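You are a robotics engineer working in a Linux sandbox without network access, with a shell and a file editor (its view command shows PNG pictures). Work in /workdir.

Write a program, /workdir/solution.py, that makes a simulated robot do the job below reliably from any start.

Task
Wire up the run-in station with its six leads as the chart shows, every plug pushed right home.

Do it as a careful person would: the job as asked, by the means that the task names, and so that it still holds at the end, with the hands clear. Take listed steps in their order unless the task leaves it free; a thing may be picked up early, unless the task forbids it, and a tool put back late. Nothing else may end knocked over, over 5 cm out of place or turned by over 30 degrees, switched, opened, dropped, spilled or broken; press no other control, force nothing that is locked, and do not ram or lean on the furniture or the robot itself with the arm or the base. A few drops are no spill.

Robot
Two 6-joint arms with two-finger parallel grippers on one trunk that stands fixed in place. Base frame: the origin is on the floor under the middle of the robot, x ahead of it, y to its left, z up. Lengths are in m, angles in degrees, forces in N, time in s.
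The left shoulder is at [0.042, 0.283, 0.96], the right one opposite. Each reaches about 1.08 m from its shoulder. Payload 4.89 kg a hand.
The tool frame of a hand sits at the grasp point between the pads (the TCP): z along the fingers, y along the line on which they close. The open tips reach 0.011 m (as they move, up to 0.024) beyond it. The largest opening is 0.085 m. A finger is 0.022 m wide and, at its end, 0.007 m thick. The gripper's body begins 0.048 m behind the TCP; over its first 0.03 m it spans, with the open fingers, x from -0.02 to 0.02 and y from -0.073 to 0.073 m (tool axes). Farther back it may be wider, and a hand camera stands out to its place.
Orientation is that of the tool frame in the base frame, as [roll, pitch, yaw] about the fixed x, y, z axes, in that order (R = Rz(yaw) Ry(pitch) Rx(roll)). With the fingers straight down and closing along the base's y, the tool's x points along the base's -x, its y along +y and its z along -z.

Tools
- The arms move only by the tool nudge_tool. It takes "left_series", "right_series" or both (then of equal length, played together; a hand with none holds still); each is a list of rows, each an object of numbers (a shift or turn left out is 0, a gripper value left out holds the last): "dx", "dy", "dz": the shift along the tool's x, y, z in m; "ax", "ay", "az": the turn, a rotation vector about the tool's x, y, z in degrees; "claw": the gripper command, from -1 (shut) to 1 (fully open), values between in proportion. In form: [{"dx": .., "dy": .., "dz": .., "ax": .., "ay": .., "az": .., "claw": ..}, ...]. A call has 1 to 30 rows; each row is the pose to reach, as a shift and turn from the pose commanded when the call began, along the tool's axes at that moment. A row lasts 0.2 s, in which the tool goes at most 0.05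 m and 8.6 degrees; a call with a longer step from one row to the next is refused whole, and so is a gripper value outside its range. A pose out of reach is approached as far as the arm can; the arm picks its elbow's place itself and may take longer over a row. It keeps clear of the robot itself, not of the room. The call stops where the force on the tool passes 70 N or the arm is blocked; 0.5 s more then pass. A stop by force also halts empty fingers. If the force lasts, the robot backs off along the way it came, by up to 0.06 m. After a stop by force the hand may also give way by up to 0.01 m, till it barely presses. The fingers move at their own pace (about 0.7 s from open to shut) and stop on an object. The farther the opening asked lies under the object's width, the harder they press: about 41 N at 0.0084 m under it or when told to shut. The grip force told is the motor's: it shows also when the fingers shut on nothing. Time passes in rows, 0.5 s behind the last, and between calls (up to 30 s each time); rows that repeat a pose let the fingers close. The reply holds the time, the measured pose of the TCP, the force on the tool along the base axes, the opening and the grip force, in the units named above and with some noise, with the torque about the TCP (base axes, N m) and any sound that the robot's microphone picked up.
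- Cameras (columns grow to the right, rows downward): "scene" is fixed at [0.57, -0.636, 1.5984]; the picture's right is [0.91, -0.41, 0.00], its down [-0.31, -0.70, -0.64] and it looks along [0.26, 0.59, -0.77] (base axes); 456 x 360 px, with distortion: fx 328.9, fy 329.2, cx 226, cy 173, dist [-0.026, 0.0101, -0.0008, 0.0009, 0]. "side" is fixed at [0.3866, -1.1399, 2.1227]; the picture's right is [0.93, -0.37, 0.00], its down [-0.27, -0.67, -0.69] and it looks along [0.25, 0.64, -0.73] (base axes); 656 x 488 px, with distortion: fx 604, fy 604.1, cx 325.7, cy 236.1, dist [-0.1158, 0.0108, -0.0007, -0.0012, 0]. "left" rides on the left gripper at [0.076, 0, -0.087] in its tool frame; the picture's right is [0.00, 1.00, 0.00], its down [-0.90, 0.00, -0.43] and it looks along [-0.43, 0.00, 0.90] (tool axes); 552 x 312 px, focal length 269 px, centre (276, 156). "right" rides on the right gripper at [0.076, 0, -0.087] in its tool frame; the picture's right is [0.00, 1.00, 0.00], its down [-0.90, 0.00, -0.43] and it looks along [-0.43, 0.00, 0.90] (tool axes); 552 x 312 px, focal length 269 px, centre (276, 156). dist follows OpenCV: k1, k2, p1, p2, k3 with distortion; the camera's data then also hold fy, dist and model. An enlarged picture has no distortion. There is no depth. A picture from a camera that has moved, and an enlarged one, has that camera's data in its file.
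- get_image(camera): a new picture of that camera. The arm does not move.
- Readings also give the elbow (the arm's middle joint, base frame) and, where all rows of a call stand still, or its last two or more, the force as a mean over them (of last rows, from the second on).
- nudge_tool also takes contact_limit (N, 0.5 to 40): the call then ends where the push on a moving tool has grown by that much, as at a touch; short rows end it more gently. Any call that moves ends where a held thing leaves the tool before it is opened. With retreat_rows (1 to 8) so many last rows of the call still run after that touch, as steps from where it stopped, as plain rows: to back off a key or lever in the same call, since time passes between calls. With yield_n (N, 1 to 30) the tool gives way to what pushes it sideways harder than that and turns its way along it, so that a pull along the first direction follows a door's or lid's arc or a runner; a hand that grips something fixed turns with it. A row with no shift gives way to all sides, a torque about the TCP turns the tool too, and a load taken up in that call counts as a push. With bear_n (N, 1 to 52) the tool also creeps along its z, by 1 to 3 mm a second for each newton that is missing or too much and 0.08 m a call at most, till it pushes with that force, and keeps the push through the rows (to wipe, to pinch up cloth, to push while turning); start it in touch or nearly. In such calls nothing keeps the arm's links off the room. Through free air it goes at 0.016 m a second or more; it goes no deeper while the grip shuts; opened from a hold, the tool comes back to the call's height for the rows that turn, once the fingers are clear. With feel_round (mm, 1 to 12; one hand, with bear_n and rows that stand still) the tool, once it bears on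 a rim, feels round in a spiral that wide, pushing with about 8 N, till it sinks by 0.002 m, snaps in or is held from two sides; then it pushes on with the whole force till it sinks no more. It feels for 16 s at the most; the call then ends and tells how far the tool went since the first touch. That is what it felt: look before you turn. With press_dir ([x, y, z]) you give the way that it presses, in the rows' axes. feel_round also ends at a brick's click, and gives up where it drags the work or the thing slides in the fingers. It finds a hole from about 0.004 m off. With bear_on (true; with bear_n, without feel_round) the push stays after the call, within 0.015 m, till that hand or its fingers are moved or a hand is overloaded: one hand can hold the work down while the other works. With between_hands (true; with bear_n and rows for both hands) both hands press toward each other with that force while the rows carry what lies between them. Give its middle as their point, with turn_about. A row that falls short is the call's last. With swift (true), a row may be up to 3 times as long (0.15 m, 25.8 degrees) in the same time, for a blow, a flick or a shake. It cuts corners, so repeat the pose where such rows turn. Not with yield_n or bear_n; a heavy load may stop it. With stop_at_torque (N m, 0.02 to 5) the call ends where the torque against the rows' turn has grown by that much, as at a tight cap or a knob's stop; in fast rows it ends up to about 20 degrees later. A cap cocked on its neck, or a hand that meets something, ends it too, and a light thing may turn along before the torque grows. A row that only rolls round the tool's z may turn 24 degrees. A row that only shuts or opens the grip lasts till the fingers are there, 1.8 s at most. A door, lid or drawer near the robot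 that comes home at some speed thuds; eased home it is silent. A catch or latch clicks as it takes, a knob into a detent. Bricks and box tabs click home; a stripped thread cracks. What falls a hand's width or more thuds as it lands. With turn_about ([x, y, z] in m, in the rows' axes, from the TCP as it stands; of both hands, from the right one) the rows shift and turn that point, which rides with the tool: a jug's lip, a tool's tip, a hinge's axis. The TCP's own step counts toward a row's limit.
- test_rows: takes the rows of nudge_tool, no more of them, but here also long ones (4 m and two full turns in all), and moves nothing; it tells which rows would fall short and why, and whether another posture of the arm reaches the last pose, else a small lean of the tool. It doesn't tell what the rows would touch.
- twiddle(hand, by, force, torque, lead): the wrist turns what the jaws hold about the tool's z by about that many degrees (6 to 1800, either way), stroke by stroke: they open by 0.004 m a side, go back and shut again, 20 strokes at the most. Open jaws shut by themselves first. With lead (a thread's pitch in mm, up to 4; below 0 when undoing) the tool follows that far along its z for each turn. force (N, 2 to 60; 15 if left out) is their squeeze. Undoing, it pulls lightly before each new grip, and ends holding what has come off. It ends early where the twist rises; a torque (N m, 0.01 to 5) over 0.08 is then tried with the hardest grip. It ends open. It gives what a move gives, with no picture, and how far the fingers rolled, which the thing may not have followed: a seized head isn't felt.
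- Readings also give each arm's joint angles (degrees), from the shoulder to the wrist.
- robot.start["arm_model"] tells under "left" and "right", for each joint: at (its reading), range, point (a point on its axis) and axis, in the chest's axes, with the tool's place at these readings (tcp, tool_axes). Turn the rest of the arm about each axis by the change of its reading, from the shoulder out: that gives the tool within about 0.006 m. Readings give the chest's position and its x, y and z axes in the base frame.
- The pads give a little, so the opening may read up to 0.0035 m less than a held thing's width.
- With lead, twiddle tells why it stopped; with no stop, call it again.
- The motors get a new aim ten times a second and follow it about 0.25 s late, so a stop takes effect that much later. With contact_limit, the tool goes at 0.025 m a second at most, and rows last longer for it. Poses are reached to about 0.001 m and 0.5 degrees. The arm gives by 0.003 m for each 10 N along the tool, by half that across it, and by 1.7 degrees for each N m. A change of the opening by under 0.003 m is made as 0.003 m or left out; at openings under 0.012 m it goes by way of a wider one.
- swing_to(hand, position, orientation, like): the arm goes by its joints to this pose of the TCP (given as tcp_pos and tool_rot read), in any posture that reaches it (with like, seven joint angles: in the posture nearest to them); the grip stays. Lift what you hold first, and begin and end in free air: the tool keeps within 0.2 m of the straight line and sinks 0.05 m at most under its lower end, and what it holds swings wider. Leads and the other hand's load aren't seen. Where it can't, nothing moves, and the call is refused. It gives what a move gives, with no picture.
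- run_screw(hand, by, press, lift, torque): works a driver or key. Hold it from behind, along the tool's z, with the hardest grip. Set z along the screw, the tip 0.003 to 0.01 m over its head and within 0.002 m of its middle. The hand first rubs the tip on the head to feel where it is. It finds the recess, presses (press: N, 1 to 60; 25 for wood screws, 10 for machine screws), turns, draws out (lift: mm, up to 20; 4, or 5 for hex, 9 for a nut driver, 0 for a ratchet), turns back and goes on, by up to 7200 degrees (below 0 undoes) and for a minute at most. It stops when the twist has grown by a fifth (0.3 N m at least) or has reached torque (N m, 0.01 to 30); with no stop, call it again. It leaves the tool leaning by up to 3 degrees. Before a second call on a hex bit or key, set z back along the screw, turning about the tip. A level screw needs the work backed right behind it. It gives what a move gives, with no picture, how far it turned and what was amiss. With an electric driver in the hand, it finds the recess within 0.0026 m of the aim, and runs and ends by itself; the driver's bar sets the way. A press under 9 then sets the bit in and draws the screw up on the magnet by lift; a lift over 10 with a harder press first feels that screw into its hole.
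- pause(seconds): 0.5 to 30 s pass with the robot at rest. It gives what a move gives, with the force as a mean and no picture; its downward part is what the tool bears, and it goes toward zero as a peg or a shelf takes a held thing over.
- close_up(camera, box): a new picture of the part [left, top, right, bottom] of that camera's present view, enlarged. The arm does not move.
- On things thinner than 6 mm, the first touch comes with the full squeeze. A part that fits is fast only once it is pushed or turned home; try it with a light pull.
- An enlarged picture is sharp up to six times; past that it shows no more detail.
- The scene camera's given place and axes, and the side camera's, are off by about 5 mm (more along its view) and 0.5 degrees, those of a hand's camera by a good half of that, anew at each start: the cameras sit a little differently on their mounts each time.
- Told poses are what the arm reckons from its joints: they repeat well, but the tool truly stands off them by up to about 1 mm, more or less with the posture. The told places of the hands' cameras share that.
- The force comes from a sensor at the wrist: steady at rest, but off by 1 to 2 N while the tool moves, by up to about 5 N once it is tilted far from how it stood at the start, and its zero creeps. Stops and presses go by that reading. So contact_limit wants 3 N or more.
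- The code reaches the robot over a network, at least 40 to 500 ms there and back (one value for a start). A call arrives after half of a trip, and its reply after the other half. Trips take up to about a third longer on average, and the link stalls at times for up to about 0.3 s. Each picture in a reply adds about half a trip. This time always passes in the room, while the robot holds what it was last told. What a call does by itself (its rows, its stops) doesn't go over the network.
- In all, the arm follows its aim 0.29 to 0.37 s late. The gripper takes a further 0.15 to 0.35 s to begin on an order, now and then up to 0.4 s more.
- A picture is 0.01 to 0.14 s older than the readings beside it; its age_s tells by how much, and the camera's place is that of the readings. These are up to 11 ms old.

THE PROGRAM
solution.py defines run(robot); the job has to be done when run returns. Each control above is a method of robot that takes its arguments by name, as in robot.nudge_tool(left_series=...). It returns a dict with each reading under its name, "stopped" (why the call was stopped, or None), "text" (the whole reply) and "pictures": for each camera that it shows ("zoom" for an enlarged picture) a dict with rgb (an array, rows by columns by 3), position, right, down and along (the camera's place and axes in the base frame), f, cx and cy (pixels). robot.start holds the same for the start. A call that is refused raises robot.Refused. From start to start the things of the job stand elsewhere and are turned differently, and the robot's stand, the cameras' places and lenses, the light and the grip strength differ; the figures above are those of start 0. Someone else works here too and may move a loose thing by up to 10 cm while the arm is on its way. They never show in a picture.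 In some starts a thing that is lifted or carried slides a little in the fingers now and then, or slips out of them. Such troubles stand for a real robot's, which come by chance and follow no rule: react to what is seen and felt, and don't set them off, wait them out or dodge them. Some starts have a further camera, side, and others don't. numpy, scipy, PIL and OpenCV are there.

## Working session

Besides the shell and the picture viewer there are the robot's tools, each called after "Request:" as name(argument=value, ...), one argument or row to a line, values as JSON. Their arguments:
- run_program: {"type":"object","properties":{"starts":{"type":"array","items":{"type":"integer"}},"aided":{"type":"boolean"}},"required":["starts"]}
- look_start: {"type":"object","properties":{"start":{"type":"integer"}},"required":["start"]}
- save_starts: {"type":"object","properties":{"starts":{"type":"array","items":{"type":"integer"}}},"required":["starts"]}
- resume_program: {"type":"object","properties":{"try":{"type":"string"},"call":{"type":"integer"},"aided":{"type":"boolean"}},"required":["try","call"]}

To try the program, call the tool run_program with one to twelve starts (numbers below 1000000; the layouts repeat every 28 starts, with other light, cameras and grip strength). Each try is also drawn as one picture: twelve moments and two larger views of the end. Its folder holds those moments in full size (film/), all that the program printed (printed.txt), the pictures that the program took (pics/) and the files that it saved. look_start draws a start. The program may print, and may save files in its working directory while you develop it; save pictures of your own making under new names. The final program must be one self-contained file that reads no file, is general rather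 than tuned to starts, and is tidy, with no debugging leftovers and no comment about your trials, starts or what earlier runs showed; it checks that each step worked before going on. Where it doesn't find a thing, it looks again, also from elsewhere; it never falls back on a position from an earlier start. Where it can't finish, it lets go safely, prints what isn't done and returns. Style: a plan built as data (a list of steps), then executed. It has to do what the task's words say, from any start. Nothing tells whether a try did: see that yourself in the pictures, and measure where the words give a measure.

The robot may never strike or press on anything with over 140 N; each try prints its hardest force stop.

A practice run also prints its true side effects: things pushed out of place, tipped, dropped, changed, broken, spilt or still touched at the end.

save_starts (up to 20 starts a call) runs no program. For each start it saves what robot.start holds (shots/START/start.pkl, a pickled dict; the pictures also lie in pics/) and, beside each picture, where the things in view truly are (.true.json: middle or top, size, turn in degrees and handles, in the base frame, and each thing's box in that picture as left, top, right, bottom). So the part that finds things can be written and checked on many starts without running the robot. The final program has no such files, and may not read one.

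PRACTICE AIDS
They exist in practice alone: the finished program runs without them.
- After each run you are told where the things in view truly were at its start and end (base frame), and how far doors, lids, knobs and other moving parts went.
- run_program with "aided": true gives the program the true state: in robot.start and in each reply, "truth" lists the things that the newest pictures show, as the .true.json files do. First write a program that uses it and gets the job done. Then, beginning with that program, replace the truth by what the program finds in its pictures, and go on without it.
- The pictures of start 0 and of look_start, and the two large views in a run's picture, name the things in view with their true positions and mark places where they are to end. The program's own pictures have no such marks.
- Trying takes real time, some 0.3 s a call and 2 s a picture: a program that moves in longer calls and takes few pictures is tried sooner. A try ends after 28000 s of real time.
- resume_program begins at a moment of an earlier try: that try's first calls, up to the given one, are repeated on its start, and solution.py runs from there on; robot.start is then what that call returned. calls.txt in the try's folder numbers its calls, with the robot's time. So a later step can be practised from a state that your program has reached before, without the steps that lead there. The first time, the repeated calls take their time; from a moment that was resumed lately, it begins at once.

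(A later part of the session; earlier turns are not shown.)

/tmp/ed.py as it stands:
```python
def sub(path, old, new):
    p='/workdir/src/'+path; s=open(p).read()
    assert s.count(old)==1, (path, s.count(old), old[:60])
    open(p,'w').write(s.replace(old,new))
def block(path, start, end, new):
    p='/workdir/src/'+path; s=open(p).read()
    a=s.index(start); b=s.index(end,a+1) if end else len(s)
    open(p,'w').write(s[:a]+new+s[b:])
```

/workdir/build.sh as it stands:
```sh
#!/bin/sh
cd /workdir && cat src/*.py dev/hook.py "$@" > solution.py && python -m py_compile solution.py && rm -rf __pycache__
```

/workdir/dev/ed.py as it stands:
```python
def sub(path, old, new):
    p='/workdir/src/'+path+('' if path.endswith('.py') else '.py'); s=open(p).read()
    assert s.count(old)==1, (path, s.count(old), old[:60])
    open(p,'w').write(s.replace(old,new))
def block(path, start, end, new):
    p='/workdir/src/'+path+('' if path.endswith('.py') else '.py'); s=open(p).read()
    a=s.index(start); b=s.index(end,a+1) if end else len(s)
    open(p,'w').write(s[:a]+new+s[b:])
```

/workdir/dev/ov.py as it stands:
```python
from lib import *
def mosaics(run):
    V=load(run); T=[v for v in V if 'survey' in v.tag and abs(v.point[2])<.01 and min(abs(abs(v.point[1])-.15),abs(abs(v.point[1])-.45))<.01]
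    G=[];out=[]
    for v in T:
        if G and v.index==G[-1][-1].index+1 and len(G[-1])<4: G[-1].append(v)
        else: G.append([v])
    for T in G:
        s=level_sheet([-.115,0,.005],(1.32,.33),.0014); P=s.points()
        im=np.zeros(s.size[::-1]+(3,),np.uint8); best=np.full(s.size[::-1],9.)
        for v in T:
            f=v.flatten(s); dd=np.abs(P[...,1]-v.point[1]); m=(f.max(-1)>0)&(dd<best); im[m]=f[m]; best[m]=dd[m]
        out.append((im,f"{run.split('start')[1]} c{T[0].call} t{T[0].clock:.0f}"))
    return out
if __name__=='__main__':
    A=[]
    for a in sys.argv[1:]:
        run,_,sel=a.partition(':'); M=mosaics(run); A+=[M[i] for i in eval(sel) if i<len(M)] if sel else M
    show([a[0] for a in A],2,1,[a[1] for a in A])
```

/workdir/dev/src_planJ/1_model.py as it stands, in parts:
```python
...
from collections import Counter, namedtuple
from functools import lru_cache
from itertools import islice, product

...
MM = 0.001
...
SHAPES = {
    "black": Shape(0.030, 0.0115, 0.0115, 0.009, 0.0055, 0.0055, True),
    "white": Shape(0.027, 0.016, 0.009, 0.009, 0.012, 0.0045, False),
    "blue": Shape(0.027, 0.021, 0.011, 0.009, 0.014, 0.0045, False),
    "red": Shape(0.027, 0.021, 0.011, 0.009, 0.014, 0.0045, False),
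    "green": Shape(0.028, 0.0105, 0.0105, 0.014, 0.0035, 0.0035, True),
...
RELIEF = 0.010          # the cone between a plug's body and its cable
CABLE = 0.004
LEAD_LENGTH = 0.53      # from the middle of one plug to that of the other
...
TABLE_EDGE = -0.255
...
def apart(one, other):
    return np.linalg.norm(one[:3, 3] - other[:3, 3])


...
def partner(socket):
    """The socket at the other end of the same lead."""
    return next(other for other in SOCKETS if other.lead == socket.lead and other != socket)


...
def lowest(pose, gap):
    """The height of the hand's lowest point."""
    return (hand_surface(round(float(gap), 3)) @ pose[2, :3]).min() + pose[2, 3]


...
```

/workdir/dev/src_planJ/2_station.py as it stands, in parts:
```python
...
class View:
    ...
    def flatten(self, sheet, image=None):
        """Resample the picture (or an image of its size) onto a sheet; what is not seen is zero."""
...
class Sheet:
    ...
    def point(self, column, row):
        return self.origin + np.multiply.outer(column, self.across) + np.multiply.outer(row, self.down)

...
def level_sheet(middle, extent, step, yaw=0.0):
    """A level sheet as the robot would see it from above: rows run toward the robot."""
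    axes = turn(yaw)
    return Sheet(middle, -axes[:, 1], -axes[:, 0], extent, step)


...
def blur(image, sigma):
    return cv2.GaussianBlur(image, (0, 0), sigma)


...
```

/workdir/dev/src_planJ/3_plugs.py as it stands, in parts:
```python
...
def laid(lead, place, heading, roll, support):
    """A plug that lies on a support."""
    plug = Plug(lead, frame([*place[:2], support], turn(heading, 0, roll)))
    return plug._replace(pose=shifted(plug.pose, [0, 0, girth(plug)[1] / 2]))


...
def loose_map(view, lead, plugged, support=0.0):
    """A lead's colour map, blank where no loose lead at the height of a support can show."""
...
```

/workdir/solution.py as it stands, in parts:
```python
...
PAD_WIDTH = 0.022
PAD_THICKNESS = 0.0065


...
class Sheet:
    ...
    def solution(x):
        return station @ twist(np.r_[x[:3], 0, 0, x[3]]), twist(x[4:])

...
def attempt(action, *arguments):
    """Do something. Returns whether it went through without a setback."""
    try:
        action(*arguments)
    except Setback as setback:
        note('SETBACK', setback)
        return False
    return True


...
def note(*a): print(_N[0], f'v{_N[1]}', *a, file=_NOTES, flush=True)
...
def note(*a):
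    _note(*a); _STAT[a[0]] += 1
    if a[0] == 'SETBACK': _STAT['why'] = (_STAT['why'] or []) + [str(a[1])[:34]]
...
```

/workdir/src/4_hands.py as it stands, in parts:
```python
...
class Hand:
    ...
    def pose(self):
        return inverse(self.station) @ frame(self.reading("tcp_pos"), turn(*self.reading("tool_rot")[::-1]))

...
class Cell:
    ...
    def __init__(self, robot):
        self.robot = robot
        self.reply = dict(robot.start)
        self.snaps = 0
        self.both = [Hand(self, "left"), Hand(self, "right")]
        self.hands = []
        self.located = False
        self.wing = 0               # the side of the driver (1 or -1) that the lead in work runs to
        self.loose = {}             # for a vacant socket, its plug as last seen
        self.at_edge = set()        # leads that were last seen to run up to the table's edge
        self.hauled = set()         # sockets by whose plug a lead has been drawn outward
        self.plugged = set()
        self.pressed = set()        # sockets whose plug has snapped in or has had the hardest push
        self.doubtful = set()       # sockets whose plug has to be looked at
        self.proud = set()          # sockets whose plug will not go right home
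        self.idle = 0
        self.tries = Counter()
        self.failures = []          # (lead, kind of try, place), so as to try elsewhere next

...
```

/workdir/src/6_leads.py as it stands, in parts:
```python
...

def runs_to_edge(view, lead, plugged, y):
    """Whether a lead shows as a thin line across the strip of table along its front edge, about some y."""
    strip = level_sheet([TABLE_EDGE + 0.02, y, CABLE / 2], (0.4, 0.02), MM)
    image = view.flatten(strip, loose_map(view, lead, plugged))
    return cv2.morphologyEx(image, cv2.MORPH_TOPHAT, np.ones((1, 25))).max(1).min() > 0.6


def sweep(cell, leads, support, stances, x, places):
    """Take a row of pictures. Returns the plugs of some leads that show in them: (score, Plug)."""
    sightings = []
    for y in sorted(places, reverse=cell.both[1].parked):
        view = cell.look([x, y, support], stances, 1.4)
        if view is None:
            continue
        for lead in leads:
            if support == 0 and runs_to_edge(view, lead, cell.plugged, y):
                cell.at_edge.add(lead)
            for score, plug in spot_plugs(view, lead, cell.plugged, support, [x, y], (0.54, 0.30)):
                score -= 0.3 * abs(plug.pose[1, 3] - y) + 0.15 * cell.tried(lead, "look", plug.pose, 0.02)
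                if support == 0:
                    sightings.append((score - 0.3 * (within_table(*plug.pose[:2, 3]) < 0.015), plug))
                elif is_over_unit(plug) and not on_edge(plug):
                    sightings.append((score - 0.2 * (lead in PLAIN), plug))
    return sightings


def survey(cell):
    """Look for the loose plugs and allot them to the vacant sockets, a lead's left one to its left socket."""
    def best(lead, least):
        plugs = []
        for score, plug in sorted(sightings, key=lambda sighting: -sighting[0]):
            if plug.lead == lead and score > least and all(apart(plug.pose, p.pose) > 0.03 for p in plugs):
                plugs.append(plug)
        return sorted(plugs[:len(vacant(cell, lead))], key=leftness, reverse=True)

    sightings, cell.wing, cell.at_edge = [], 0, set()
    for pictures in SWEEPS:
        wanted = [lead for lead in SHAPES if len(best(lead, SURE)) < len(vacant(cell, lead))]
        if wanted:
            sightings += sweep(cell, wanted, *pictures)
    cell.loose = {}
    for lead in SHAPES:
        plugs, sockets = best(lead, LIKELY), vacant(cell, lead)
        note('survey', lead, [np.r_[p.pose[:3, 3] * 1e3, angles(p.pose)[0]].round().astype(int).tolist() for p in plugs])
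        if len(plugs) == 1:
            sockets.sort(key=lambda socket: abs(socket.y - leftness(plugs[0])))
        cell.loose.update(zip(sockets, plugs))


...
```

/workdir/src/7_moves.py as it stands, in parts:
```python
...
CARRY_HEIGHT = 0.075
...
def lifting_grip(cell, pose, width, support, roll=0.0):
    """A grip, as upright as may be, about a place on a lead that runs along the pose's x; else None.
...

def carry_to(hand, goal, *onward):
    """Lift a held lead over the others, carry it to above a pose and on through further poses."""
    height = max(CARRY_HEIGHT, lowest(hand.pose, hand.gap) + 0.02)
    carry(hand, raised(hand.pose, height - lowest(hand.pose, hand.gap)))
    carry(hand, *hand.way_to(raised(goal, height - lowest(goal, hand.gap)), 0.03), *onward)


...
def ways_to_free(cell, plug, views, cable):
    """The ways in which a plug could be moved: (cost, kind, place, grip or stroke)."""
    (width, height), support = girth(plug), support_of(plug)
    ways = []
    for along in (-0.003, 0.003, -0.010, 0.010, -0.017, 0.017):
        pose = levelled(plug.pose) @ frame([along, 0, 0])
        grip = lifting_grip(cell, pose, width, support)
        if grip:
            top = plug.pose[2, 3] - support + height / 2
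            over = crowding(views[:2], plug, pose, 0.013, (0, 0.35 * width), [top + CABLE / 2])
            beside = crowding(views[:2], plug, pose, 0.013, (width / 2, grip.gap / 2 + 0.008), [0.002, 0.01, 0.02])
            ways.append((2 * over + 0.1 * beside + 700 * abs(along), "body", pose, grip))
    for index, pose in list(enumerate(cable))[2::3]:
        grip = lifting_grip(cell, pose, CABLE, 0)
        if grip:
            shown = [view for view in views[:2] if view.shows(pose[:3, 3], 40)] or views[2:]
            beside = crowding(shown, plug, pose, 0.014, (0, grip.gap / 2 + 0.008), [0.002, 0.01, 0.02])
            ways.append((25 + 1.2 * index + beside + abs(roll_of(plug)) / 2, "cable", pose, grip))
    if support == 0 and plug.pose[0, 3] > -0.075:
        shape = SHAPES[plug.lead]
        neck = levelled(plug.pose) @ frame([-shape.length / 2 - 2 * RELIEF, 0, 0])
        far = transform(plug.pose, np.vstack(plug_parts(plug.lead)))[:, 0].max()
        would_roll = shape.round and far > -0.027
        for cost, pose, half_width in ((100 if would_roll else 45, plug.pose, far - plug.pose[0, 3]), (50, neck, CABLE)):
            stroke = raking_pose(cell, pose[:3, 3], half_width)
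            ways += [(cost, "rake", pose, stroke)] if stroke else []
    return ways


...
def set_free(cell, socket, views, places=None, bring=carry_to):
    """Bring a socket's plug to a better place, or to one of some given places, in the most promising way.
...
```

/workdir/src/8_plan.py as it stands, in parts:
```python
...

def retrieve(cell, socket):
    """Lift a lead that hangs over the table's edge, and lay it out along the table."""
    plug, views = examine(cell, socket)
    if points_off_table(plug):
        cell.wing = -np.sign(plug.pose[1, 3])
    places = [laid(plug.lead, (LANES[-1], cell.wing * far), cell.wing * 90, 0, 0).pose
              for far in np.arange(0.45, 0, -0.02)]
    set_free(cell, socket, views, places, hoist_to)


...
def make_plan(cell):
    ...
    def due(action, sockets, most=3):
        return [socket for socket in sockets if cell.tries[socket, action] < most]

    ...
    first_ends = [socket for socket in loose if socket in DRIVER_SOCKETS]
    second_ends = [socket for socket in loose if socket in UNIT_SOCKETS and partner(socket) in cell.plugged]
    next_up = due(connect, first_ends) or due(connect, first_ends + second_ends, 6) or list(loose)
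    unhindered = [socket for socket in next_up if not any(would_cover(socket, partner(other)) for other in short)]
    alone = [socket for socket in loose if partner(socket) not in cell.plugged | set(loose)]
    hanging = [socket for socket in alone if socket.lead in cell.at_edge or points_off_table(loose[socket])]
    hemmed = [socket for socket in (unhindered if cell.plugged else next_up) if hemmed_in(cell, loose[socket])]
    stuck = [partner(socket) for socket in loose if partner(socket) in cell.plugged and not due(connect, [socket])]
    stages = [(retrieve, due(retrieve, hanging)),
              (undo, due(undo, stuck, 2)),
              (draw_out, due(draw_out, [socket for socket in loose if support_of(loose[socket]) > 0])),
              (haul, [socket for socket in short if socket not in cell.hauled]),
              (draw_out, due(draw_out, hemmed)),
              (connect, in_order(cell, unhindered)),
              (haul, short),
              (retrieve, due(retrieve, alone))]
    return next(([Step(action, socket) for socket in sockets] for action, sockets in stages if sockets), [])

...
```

View /workdir/runs/038_start223/film.png

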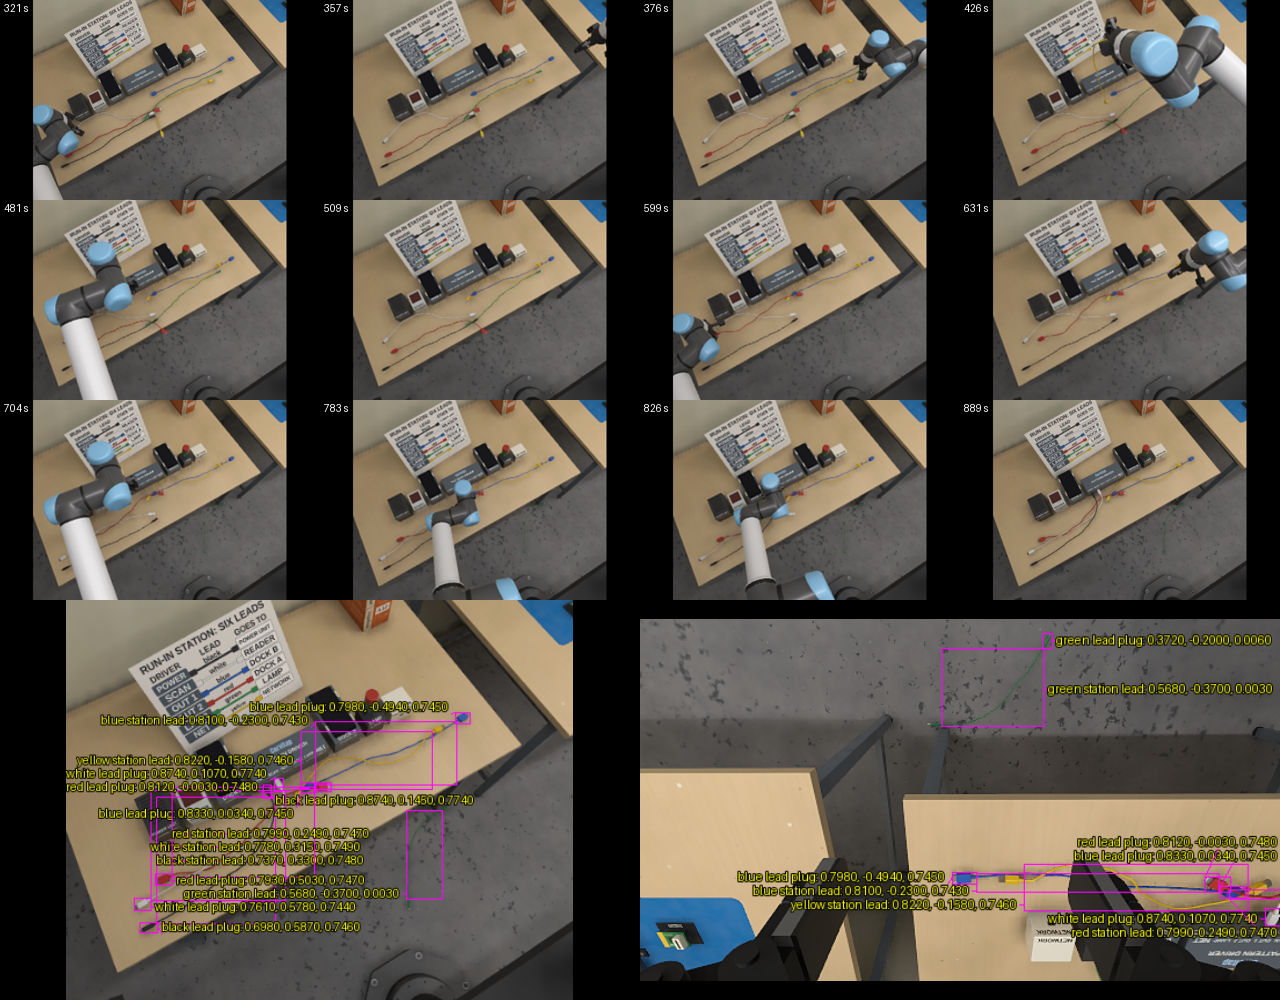

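```bash
cd /workdir/dev && python - <<'EOF'
from ed import *
block('6_leads', "def runs_to_edge(", "def sweep(", '''def end_at_edge(view, lead, plugged, y):
    """Where a lead runs over the table's front edge about some y, as a plug just beyond the edge; else None."""
    strip = level_sheet([TABLE_EDGE + 0.02, y, CABLE / 2], (0.4, 0.02), MM)
    thin = cv2.morphologyEx(view.flatten(strip, loose_map(view, lead, plugged)), cv2.MORPH_TOPHAT, np.ones((1, 25)))
    if thin.max(1).min() < 0.6:
        return None
    column = cv2.blur(thin, (5, 3))[-1].argmax()
    return laid(lead, strip.point(column, len(thin)) - [SHAPES[lead].length / 2 + RELIEF, 0, 0], 180, 0, 0)


''')
sub('6_leads', """            if support == 0 and runs_to_edge(view, lead, cell.plugged, y):
                cell.at_edge.add(lead)
""", """            if support == 0 and (end := end_at_edge(view, lead, cell.plugged, y)):
                cell.at_edge[lead] = end
""")
sub('6_leads', "[], 0, set()\n", "[], 0, {}\n")
sub('4_hands', "        self.at_edge = set()        # leads that were last seen to run up to the table's edge\n",
               "        self.at_edge = {}           # for a lead that runs over the table's edge, a stand-in for its plug there\n")
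sub('7_moves', '''def carry_to(hand, goal, *onward):
    """Lift a held lead over the others, carry it to above a pose and on through further poses."""
    height = max(CARRY_HEIGHT, lowest(hand.pose, hand.gap) + 0.02)
''', '''def carry_to(hand, goal, *onward, height=CARRY_HEIGHT):
    """Lift a held lead over the others, carry it to above a pose and on through further poses."""
    height = max(height, lowest(hand.pose, hand.gap) + 0.02)
''')
sub('7_moves', """        grip = lifting_grip(cell, pose, width, support)
        if grip:
            top""", """        grip = lifting_grip(cell, pose, width, support)
        if grip and pose[0, 3] > TABLE_EDGE + 0.004:
            top""")
sub('1_model', "from functools import lru_cache\n", "from functools import lru_cache, partial\n")
sub('8_plan', '''def retrieve(cell, socket):
    """Lift a lead that hangs over the table's edge, and lay it out along the table."""
''', '''def overhang(cell, socket):
    """How much of the lead of a socket's plug may hang over the table's edge."""
    end = cell.at_edge.get(socket.lead)
    return LEAD_LENGTH - apart(end.pose, cell.loose[socket].pose) if end else LEAD_LENGTH


def draw_in(cell, socket):
    """Take the lead of a socket's plug where it runs over the table's edge, and lift its other end back in."""
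    end = cell.loose[partner(socket)] = cell.at_edge[socket.lead]
    y = end.pose[1, 3]
    heading = 90 * np.sign(y - cell.loose[socket].pose[1, 3])
    places = [laid(end.lead, (x, y), heading, 0, 0).pose for x in (-0.12, -0.14, -0.16)]
    set_free(cell, partner(socket), [], places, partial(carry_to, height=max(overhang(cell, socket), 0.04) + 0.04))


def retrieve(cell, socket):
    """Lift a lead that hangs far over the table's edge by its plug, and lay it out along the table."""
''')
sub('8_plan', """    stages = [(retrieve, due(retrieve, hanging)),
""", """    stages = [(draw_in, due(draw_in, [socket for socket in hanging if overhang(cell, socket) < 0.22])),
              (retrieve, due(retrieve, hanging)),
""")
EOF
python --version; cd /workdir && ./build.sh /tmp/extra.py
```

```text
Python 3.13.15
```

Request:
resume_program(
  try="036_start223",
  call=155,
)

```text
start 223: the program ran to its end; ended at 719 s after 192 calls; force stops 0; side effects: none; picture: runs/039_start223/film.png
truly, at the start (base frame, m): black station lead middle [0.733, 0.269, 0.743]; black lead plug middle [0.77, 0.531, 0.746], turned -9.0 degrees; black lead plug middle [0.685, 0.009, 0.746], turned 169.0 degrees; white station lead middle [0.772, 0.211, 0.743]; white lead plug middle [0.828, 0.469, 0.744], turned -10.0 degrees; white lead plug middle [0.735, -0.05, 0.752], turned 178.0 degrees; blue station lead middle [0.826, -0.076, 0.743]; blue lead plug middle [0.846, 0.189, 0.745], turned -5.0 degrees; blue lead plug middle [0.805, -0.341, 0.745], turned 175.0 degrees; red station lead middle [0.775, 0.099, 0.744]; red lead plug middle [0.822, 0.358, 0.747], turned -4.0 degrees; red lead plug middle [0.706, -0.157, 0.745], turned 168.0 degrees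; green station lead middle [0.772, 0.017, 0.744]; green lead plug middle [0.75, 0.284, 0.745], turned 3.0 degrees; green lead plug middle [0.781, -0.251, 0.745], turned -178.0 degrees; yellow station lead middle [0.728, -0.079, 0.743]
truly, at the end (base frame, m): black station lead middle [0.742, 0.335, 0.749]; black lead plug middle [0.714, 0.592, 0.746], turned 178.0 degrees; black lead plug middle [0.873, 0.145, 0.773], turned 89.0 degrees; white station lead middle [0.783, 0.361, 0.742]; white lead plug middle [0.8, 0.625, 0.744], turned 2.0 degrees; white lead plug middle [0.736, 0.1, 0.744], turned 165.0 degrees; blue station lead middle [0.81, -0.23, 0.743]; blue lead plug middle [0.833, 0.034, 0.745], turned -4.0 degrees; blue lead plug middle [0.798, -0.494, 0.745], turned -180.0 degrees; red station lead middle [0.754, 0.32, 0.744]; red lead plug middle [0.754, 0.586, 0.745], turned -1.0 degrees; red lead plug middle [0.734, 0.057, 0.745], turned 163.0 degrees; green station lead middle [0.754, -0.261, 0.743]; green lead plug middle [0.756, 0.007, 0.745], turned 1.0 degrees; green lead plug middle [0.752, -0.528, 0.746], turned -180.0 degrees; yellow station lead middle [0.726, -0.266, 0.746]
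Not done: the white lead is not home in DRIVER SCAN.
Not done: the blue lead is not home in DRIVER OUT 1.
Not done: the red lead is not home in DRIVER OUT 2.
Not done: the green lead is not home in DRIVER LAMP.
Not done: the yellow lead is not home in DRIVER NET.
Not done: the black lead is not home in POWER UNIT.
Not done: the white lead is not home in READER.
Not done: the blue lead is not home in DOCK B.
Not done: the red lead is not home in DOCK A.
Not done: the green lead is not home in LAMP.
Not done: the yellow lead is not home in NETWORK.
t 719 snaps 1 {'move aside': 5, 'brushed': 1, 'deferred': 2}
```

```bash
cd /workdir && grep -v "in hand\|socket\|entered\|pressed\|seated\|standing\|hover\|captive" runs/039_start223/notes.txt | cut -c1-200 | head -40; grep "heard" runs/039_start223/moves.txt | grep -v snap | cut -c1-220; cd dev && python ov.py '039_start223:[0,1,2,3]'
```

```text
28 v12 survey black [[-176, 586, 6, 90], [-171, 59, 6, -90]]
28 v12 survey white [[-53, 531, 4, 112], [-154, 52, 4, -97]]
28 v12 survey blue [[-56, -16, 6, 90], [-90, -546, 6, -90]]
28 v12 survey red [[-133, 545, 6, 90], [-150, 18, 6, -105]]
28 v12 survey green [[-159, 93, 5, 112], [-128, -430, 5, -97]]
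28 v12 survey yellow [[-152, -348, 6, -97]]
28 v12 STEP draw_in NETWORK 369.7
30 v13 ways [(27, 'cable'), (31, 'cable'), (35, 'cable'), (164, 'cable')]
35 v13 touch 0.7 2.0
37 v13 closed 2.4 43.8
37 v13 move aside yellow [-268.5   53.     6. ] [-120.   53.    6.] 90.0 roll 0
53 v17 survey black [[-172, 586, 6, 90], [-180, 58, 6, -97]]
53 v17 survey white [[-53, 531, 4, 112], [-167, 43, 4, -105]]
53 v17 survey blue [[-55, -15, 6, 82], [-90, -546, 6, -90]]
53 v17 survey red [[-134, 536, 6, 90], [-160, 8, 5, -97]]
53 v17 survey green [[-166, 94, 5, 112], [-128, -430, 5, -97]]
53 v17 survey yellow [[-118, 68, 6, 82], [-131, -309, 6, -68]]
53 v17 STEP haul READER 432.4
57 v19 examined white [-54.  530.4   6.7] [114.8   0.4   0.5] True 0.12
59 v20 ways [(2, 'body'), (2, 'body'), (7, 'body'), (7, 'body'), (12, 'body')]
64 v21 touch -0.2 6.7
66 v21 closed 16.0 43.5
66 v21 move aside white [-54.  530.4   6.7] [-90.  575.    4.5] 90.0 roll 0
82 v25 survey black [[-172, 586, 6, 90], [-180, 60, 6, -97]]
82 v25 survey white [[-88, 576, 4, 90], [-165, 53, 4, -105]]
82 v25 survey blue [[-56, -16, 6, 90], [-90, -544, 6, -90]]
82 v25 survey red [[-134, 536, 6, 90], [-161, 9, 5, -97]]
82 v25 survey green [[-167, 95, 5, 112], [-128, -430, 5, -97]]
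82 v25 survey yellow [[-118, 68, 6, 82], [-131, -309, 6, -68]]
82 v25 STEP connect DRIVER POWER 489.9
87 v27 examined black [-181.7   57.4    7.7] [-95.7  -1.1  -0. ] True 0.12
87 v27 crowding 184.5 0.0 1.9
89 v28 ways [(23, 'body'), (24, 'body'), (27, 'body'), (28, 'body'), (28, 'body')]
97 v29 brushed 8.8
99 v29 touch 0.1 6.2
101 v29 closed 12.0 43.9
101 v29 move aside black [-181.7   57.4    7.7] [-85.   47.    5.8] -96.0 roll 0
112 v31 examined black [-83.5  47.    7.6] [-96.6  -0.9  -0. ] True 0.13
112 v31 crowding 0.0 0.0 1.8
117 v32 touch -0.2
```

View /workdir/view/m.png

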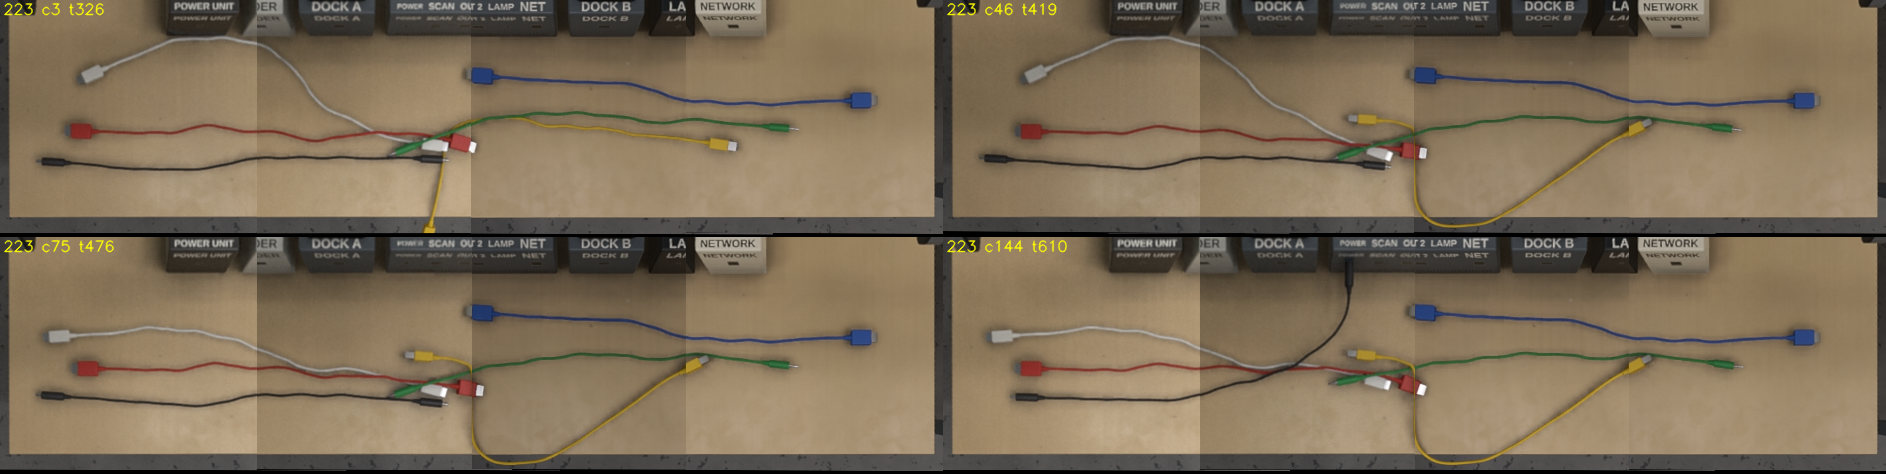

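```bash
cd /workdir/dev && python - <<'EOF'
from ed import *
block('8_plan', "def draw_in(cell, socket):", "def retrieve(", '''def draw_in(cell, socket):
    """Take the lead of a socket's plug where it runs over the table's edge, and lift its other end back in."""
    end = cell.loose[partner(socket)] = cell.at_edge[socket.lead]
    length, onward = max(overhang(cell, socket), 0.04), np.sign(end.pose[1, 3] - cell.loose[socket].pose[1, 3])
    places = [laid(end.lead, (x, end.pose[1, 3] + onward * length / 2), onward * 90, 0, 0).pose
              for x in (-0.12, -0.14, -0.16)]
    cell.hauled.discard(socket)
    set_free(cell, partner(socket), [], places, partial(carry_to, height=length + 0.04))


''')
sub('8_plan', """        note('SETBACK', setback)
""", """        note('SETBACK', setback)
        print(f"Setback: {setback}.")
""")
EOF
cat > /workdir/final.sh <<'EOF'
#!/bin/sh
cd /workdir && cat src/*.py | grep -v '^ *note(' > solution.py && python -m py_compile solution.py && rm -rf __pycache__
EOF
chmod +x /workdir/final.sh; cd /workdir && ./final.sh && grep -n "note" solution.py; python -m pyflakes solution.py 2>&1 | head; awk 'length>120 {print FILENAME": "FNR": "length}' solution.py; wc -l solution.py
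python - <<'EOF'
import ast,collections
src=open('/workdir/solution.py').read(); t=ast.parse(src)
names=collections.Counter(n.id for n in ast.walk(t) if isinstance(n,ast.Name) and isinstance(n.ctx,ast.Load))
attrs=collections.Counter(n.attr for n in ast.walk(t) if isinstance(n,ast.Attribute) and isinstance(n.ctx,ast.Load))
top=[]
for n in t.body:
    if isinstance(n,(ast.FunctionDef,ast.ClassDef)): top.append(n.name)
    elif isinstance(n,ast.Assign): top+=[x.id for x in n.targets if isinstance(x,ast.Name)]
    elif isinstance(n,(ast.Import,ast.ImportFrom)): top+=[a.asname or a.name for a in n.names]
print('unused top:',[x for x in top if not names[x]], 'dups', [k for k,v in collections.Counter(top).items() if v>1])
for c in t.body:
    if isinstance(c,ast.ClassDef):
        print(c.name,'unused methods',[f.name for f in c.body if isinstance(f,ast.FunctionDef) and not attrs[f.name] and f.name!='__init__'])
import builtins
for f in ast.walk(t):
    if isinstance(f,ast.FunctionDef):
        st={n.id for n in ast.walk(f) if isinstance(n,ast.Name) and isinstance(n.ctx,ast.Store)}|{a.arg for a in f.args.args}
        ld={n.id for n in ast.walk(f) if isinstance(n,ast.Name) and isinstance(n.ctx,ast.Load)}
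        u=st-ld-{'_','self'}
        if u: print(f.name,'unused',u)
alls={n.id for n in ast.walk(t) if isinstance(n,ast.Name) and isinstance(n.ctx,ast.Store)}|{a.arg for n in ast.walk(t) if isinstance(n,ast.arguments) for a in n.args+n.kwonlyargs+[x for x in (n.vararg,n.kwarg) if x]}|{n.name for n in ast.walk(t) if isinstance(n,(ast.FunctionDef,ast.ExceptHandler))}|set(top)|set(dir(builtins))
print('undefined',[n for n in names if n not in alls])
EOF
```

```text
python3.13: No module named pyflakes
solution.py: 1491: 121
1986 solution.py
unused top: ['PAD_THICKNESS', 'run'] dups []
Setback unused methods []
View unused methods []
Sheet unused methods []
Outline unused methods []
Hand unused methods []
Cell unused methods []
undefined []
```

```bash
cd /workdir && sed -n 1489,1493p solution.py && cd dev && python - <<'EOF'
from ed import *
sub('1_model', "PAD_THICKNESS = 0.0065\n", "")
EOF
cd /workdir && grep -n "^ *#\|  # " src/*.py | grep -v "# ---" | cut -c1-170
```

```text
        far = transform(plug.pose, np.vstack(plug_parts(plug.lead)))[:, 0].max()
        would_roll = shape.round and far > -0.027
        for cost, pose, half_width in ((100 if would_roll else 45, plug.pose, far - plug.pose[0, 3]), (50, neck, CABLE)):
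            stroke = raking_pose(cell, pose[:3, 3], half_width)
            ways += [(cost, "rake", pose, stroke)] if stroke else []
src/1_model.py:34:# The wiring chart, in the order of the driver's sockets: socket, lead, unit.
src/1_model.py:55:RELIEF = 0.010          # the cone between a plug's body and its cable
src/1_model.py:57:LEAD_LENGTH = 0.53      # from the middle of one plug to that of the other
src/1_model.py:58:SPAN = 0.43             # how far apart a lead's plugs may be while it stays slack
src/1_model.py:59:BOW = 0.19              # how far behind a plug its cable bows out before it has turned aside
src/1_model.py:206:    # Tapered blocks in mm: z from and to, x from and to, half width at either z.
src/3_plugs.py:6:PLAIN = ("black", "white")      # leads whose colour is also that of metal, lettering or the units
src/4_hands.py:22:        self.holding = None         # the lead between the fingers
src/4_hands.py:145:        self.wing = 0               # the side of the driver (1 or -1) that the lead in work runs to
src/4_hands.py:146:        self.loose = {}             # for a vacant socket, its plug as last seen
src/4_hands.py:147:        self.at_edge = {}           # for a lead that runs over the table's edge, a stand-in for its plug there
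src/4_hands.py:148:        self.hauled = set()         # sockets by whose plug a lead has been drawn outward
src/4_hands.py:150:        self.pressed = set()        # sockets whose plug has snapped in or has had the hardest push
src/4_hands.py:151:        self.doubtful = set()       # sockets whose plug has to be looked at
src/4_hands.py:152:        self.proud = set()          # sockets whose plug will not go right home
src/4_hands.py:155:        self.failures = []          # (lead, kind of try, place), so as to try elsewhere next
src/5_setup.py:5:# From where to look for the station: hand, place of the TCP (base frame), bearing.
src/5_setup.py:8:# Views of the sockets for the left hand (mirrored for the right): y, yaw, tilt, elevation, distance.
src/6_leads.py:5:# Stances of the camera: yaw, tilt, elevation, distance.
src/6_leads.py:11:# Sweeps for loose plugs, tried in turn: the height they lie at, stances, x and the y of each picture.
src/6_leads.py:15:LIKELY = 0.33           # the least score that counts as a plug
src/6_leads.py:16:SURE = 0.55             # and the score that ends the search for it
src/6_leads.py:17:# How much of a dark plug's shaded rear end does not show when it is in its socket.
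src/7_moves.py:5:# A way to take a lead: the hand, the tool's pose with the fingertips down on the support,
src/7_moves.py:6:# the opening to come down with, and the roll to give the plug before it is laid down.
src/7_moves.py:9:NOSE = 0.007            # from a plug's front to the pads, when it is held for plugging in
src/7_moves.py:10:PLAY = 0.0025           # between a plug and each pad, as the fingers come and go
src/7_moves.py:12:TUG = 9                 # the pull at which a lead counts as caught
src/7_moves.py:13:GIVE = 0.00027          # how far the arm gives, for each newton against the plug
src/7_moves.py:14:FOLDED = 0.58           # the spare reach from which a leaning hand's wrist comes too near the trunk
src/7_moves.py:15:ASKEW = 32              # the roll from which a plug has to be laid flat
src/7_moves.py:206:# How much less a way promises each time it has been tried.
src/7_moves.py:397:    # One view tells shift and pitch only roughly, and the outline leans the pitch one way: small ones are ignored.
src/8_plan.py:7:SEARCHES = 3            # rounds that may go by with nothing found to do
src/8_plan.py:9:CLEAN = 12              # square mm of other leads that may show where the fingers go
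src/8_plan.py:10:FLUSH = 0.0008          # how far a plug may seem to stand out; twice that once it has been pushed again
```

```bash
cd /workdir/dev && python - <<'EOF'
from ed import *
sub('7_moves', """        for cost, pose, half_width in ((100 if would_roll else 45, plug.pose, far - plug.pose[0, 3]), (50, neck, CABLE)):
""", """        by_body = 100 if would_roll else 45, plug.pose, far - plug.pose[0, 3]
        for cost, pose, half_width in (by_body, (50, neck, CABLE)):
""")
EOF
cd /workdir && cp -r src dev/src_planL && ./final.sh && cp solution.py dev/final_L.py && awk 'length>120' solution.py; tail -45 solution.py
```

```text
def execute(cell, steps):
    """Carry out steps till one of them casts doubt on a plug."""
    for step in steps:
        cell.tries[step.socket, step.action] += 1
        cell.wing = outward(step.socket)
        step.action(cell, step.socket)
        if cell.doubtful and step.action is not check:
            return


def attempt(action, *arguments):
    """Do something. Returns whether it went through without a setback."""
    try:
        action(*arguments)
    except Setback as setback:
        print(f"Setback: {setback}.")
        return False
    return True


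def do_round(cell):
    """Plan and execute one stage. If nothing is found to do, the next search starts with an open mind."""
    steps = make_plan(cell)
    if not steps:
        cell.idle += 1
        cell.failures.clear()
    execute(cell, steps)


def run(robot):
    cell = Cell(robot)
    if attempt(locate_station, cell):
        for _ in range(ROUNDS):
            if (len(cell.plugged) == len(SOCKETS) and not cell.doubtful) or cell.idle == SEARCHES:
                break
            if not attempt(do_round, cell):
                for hand in cell.hands:
                    attempt(recover, hand)
    for hand in cell.both:
        attempt(hand.park)
    undone = [socket for socket in SOCKETS if socket not in cell.plugged - cell.doubtful - cell.proud]
    for socket in undone:
        print(f"Not done: the {socket.lead} lead is not home in {socket.name}.")
    if not undone:
        print("All twelve plugs are home.")
```

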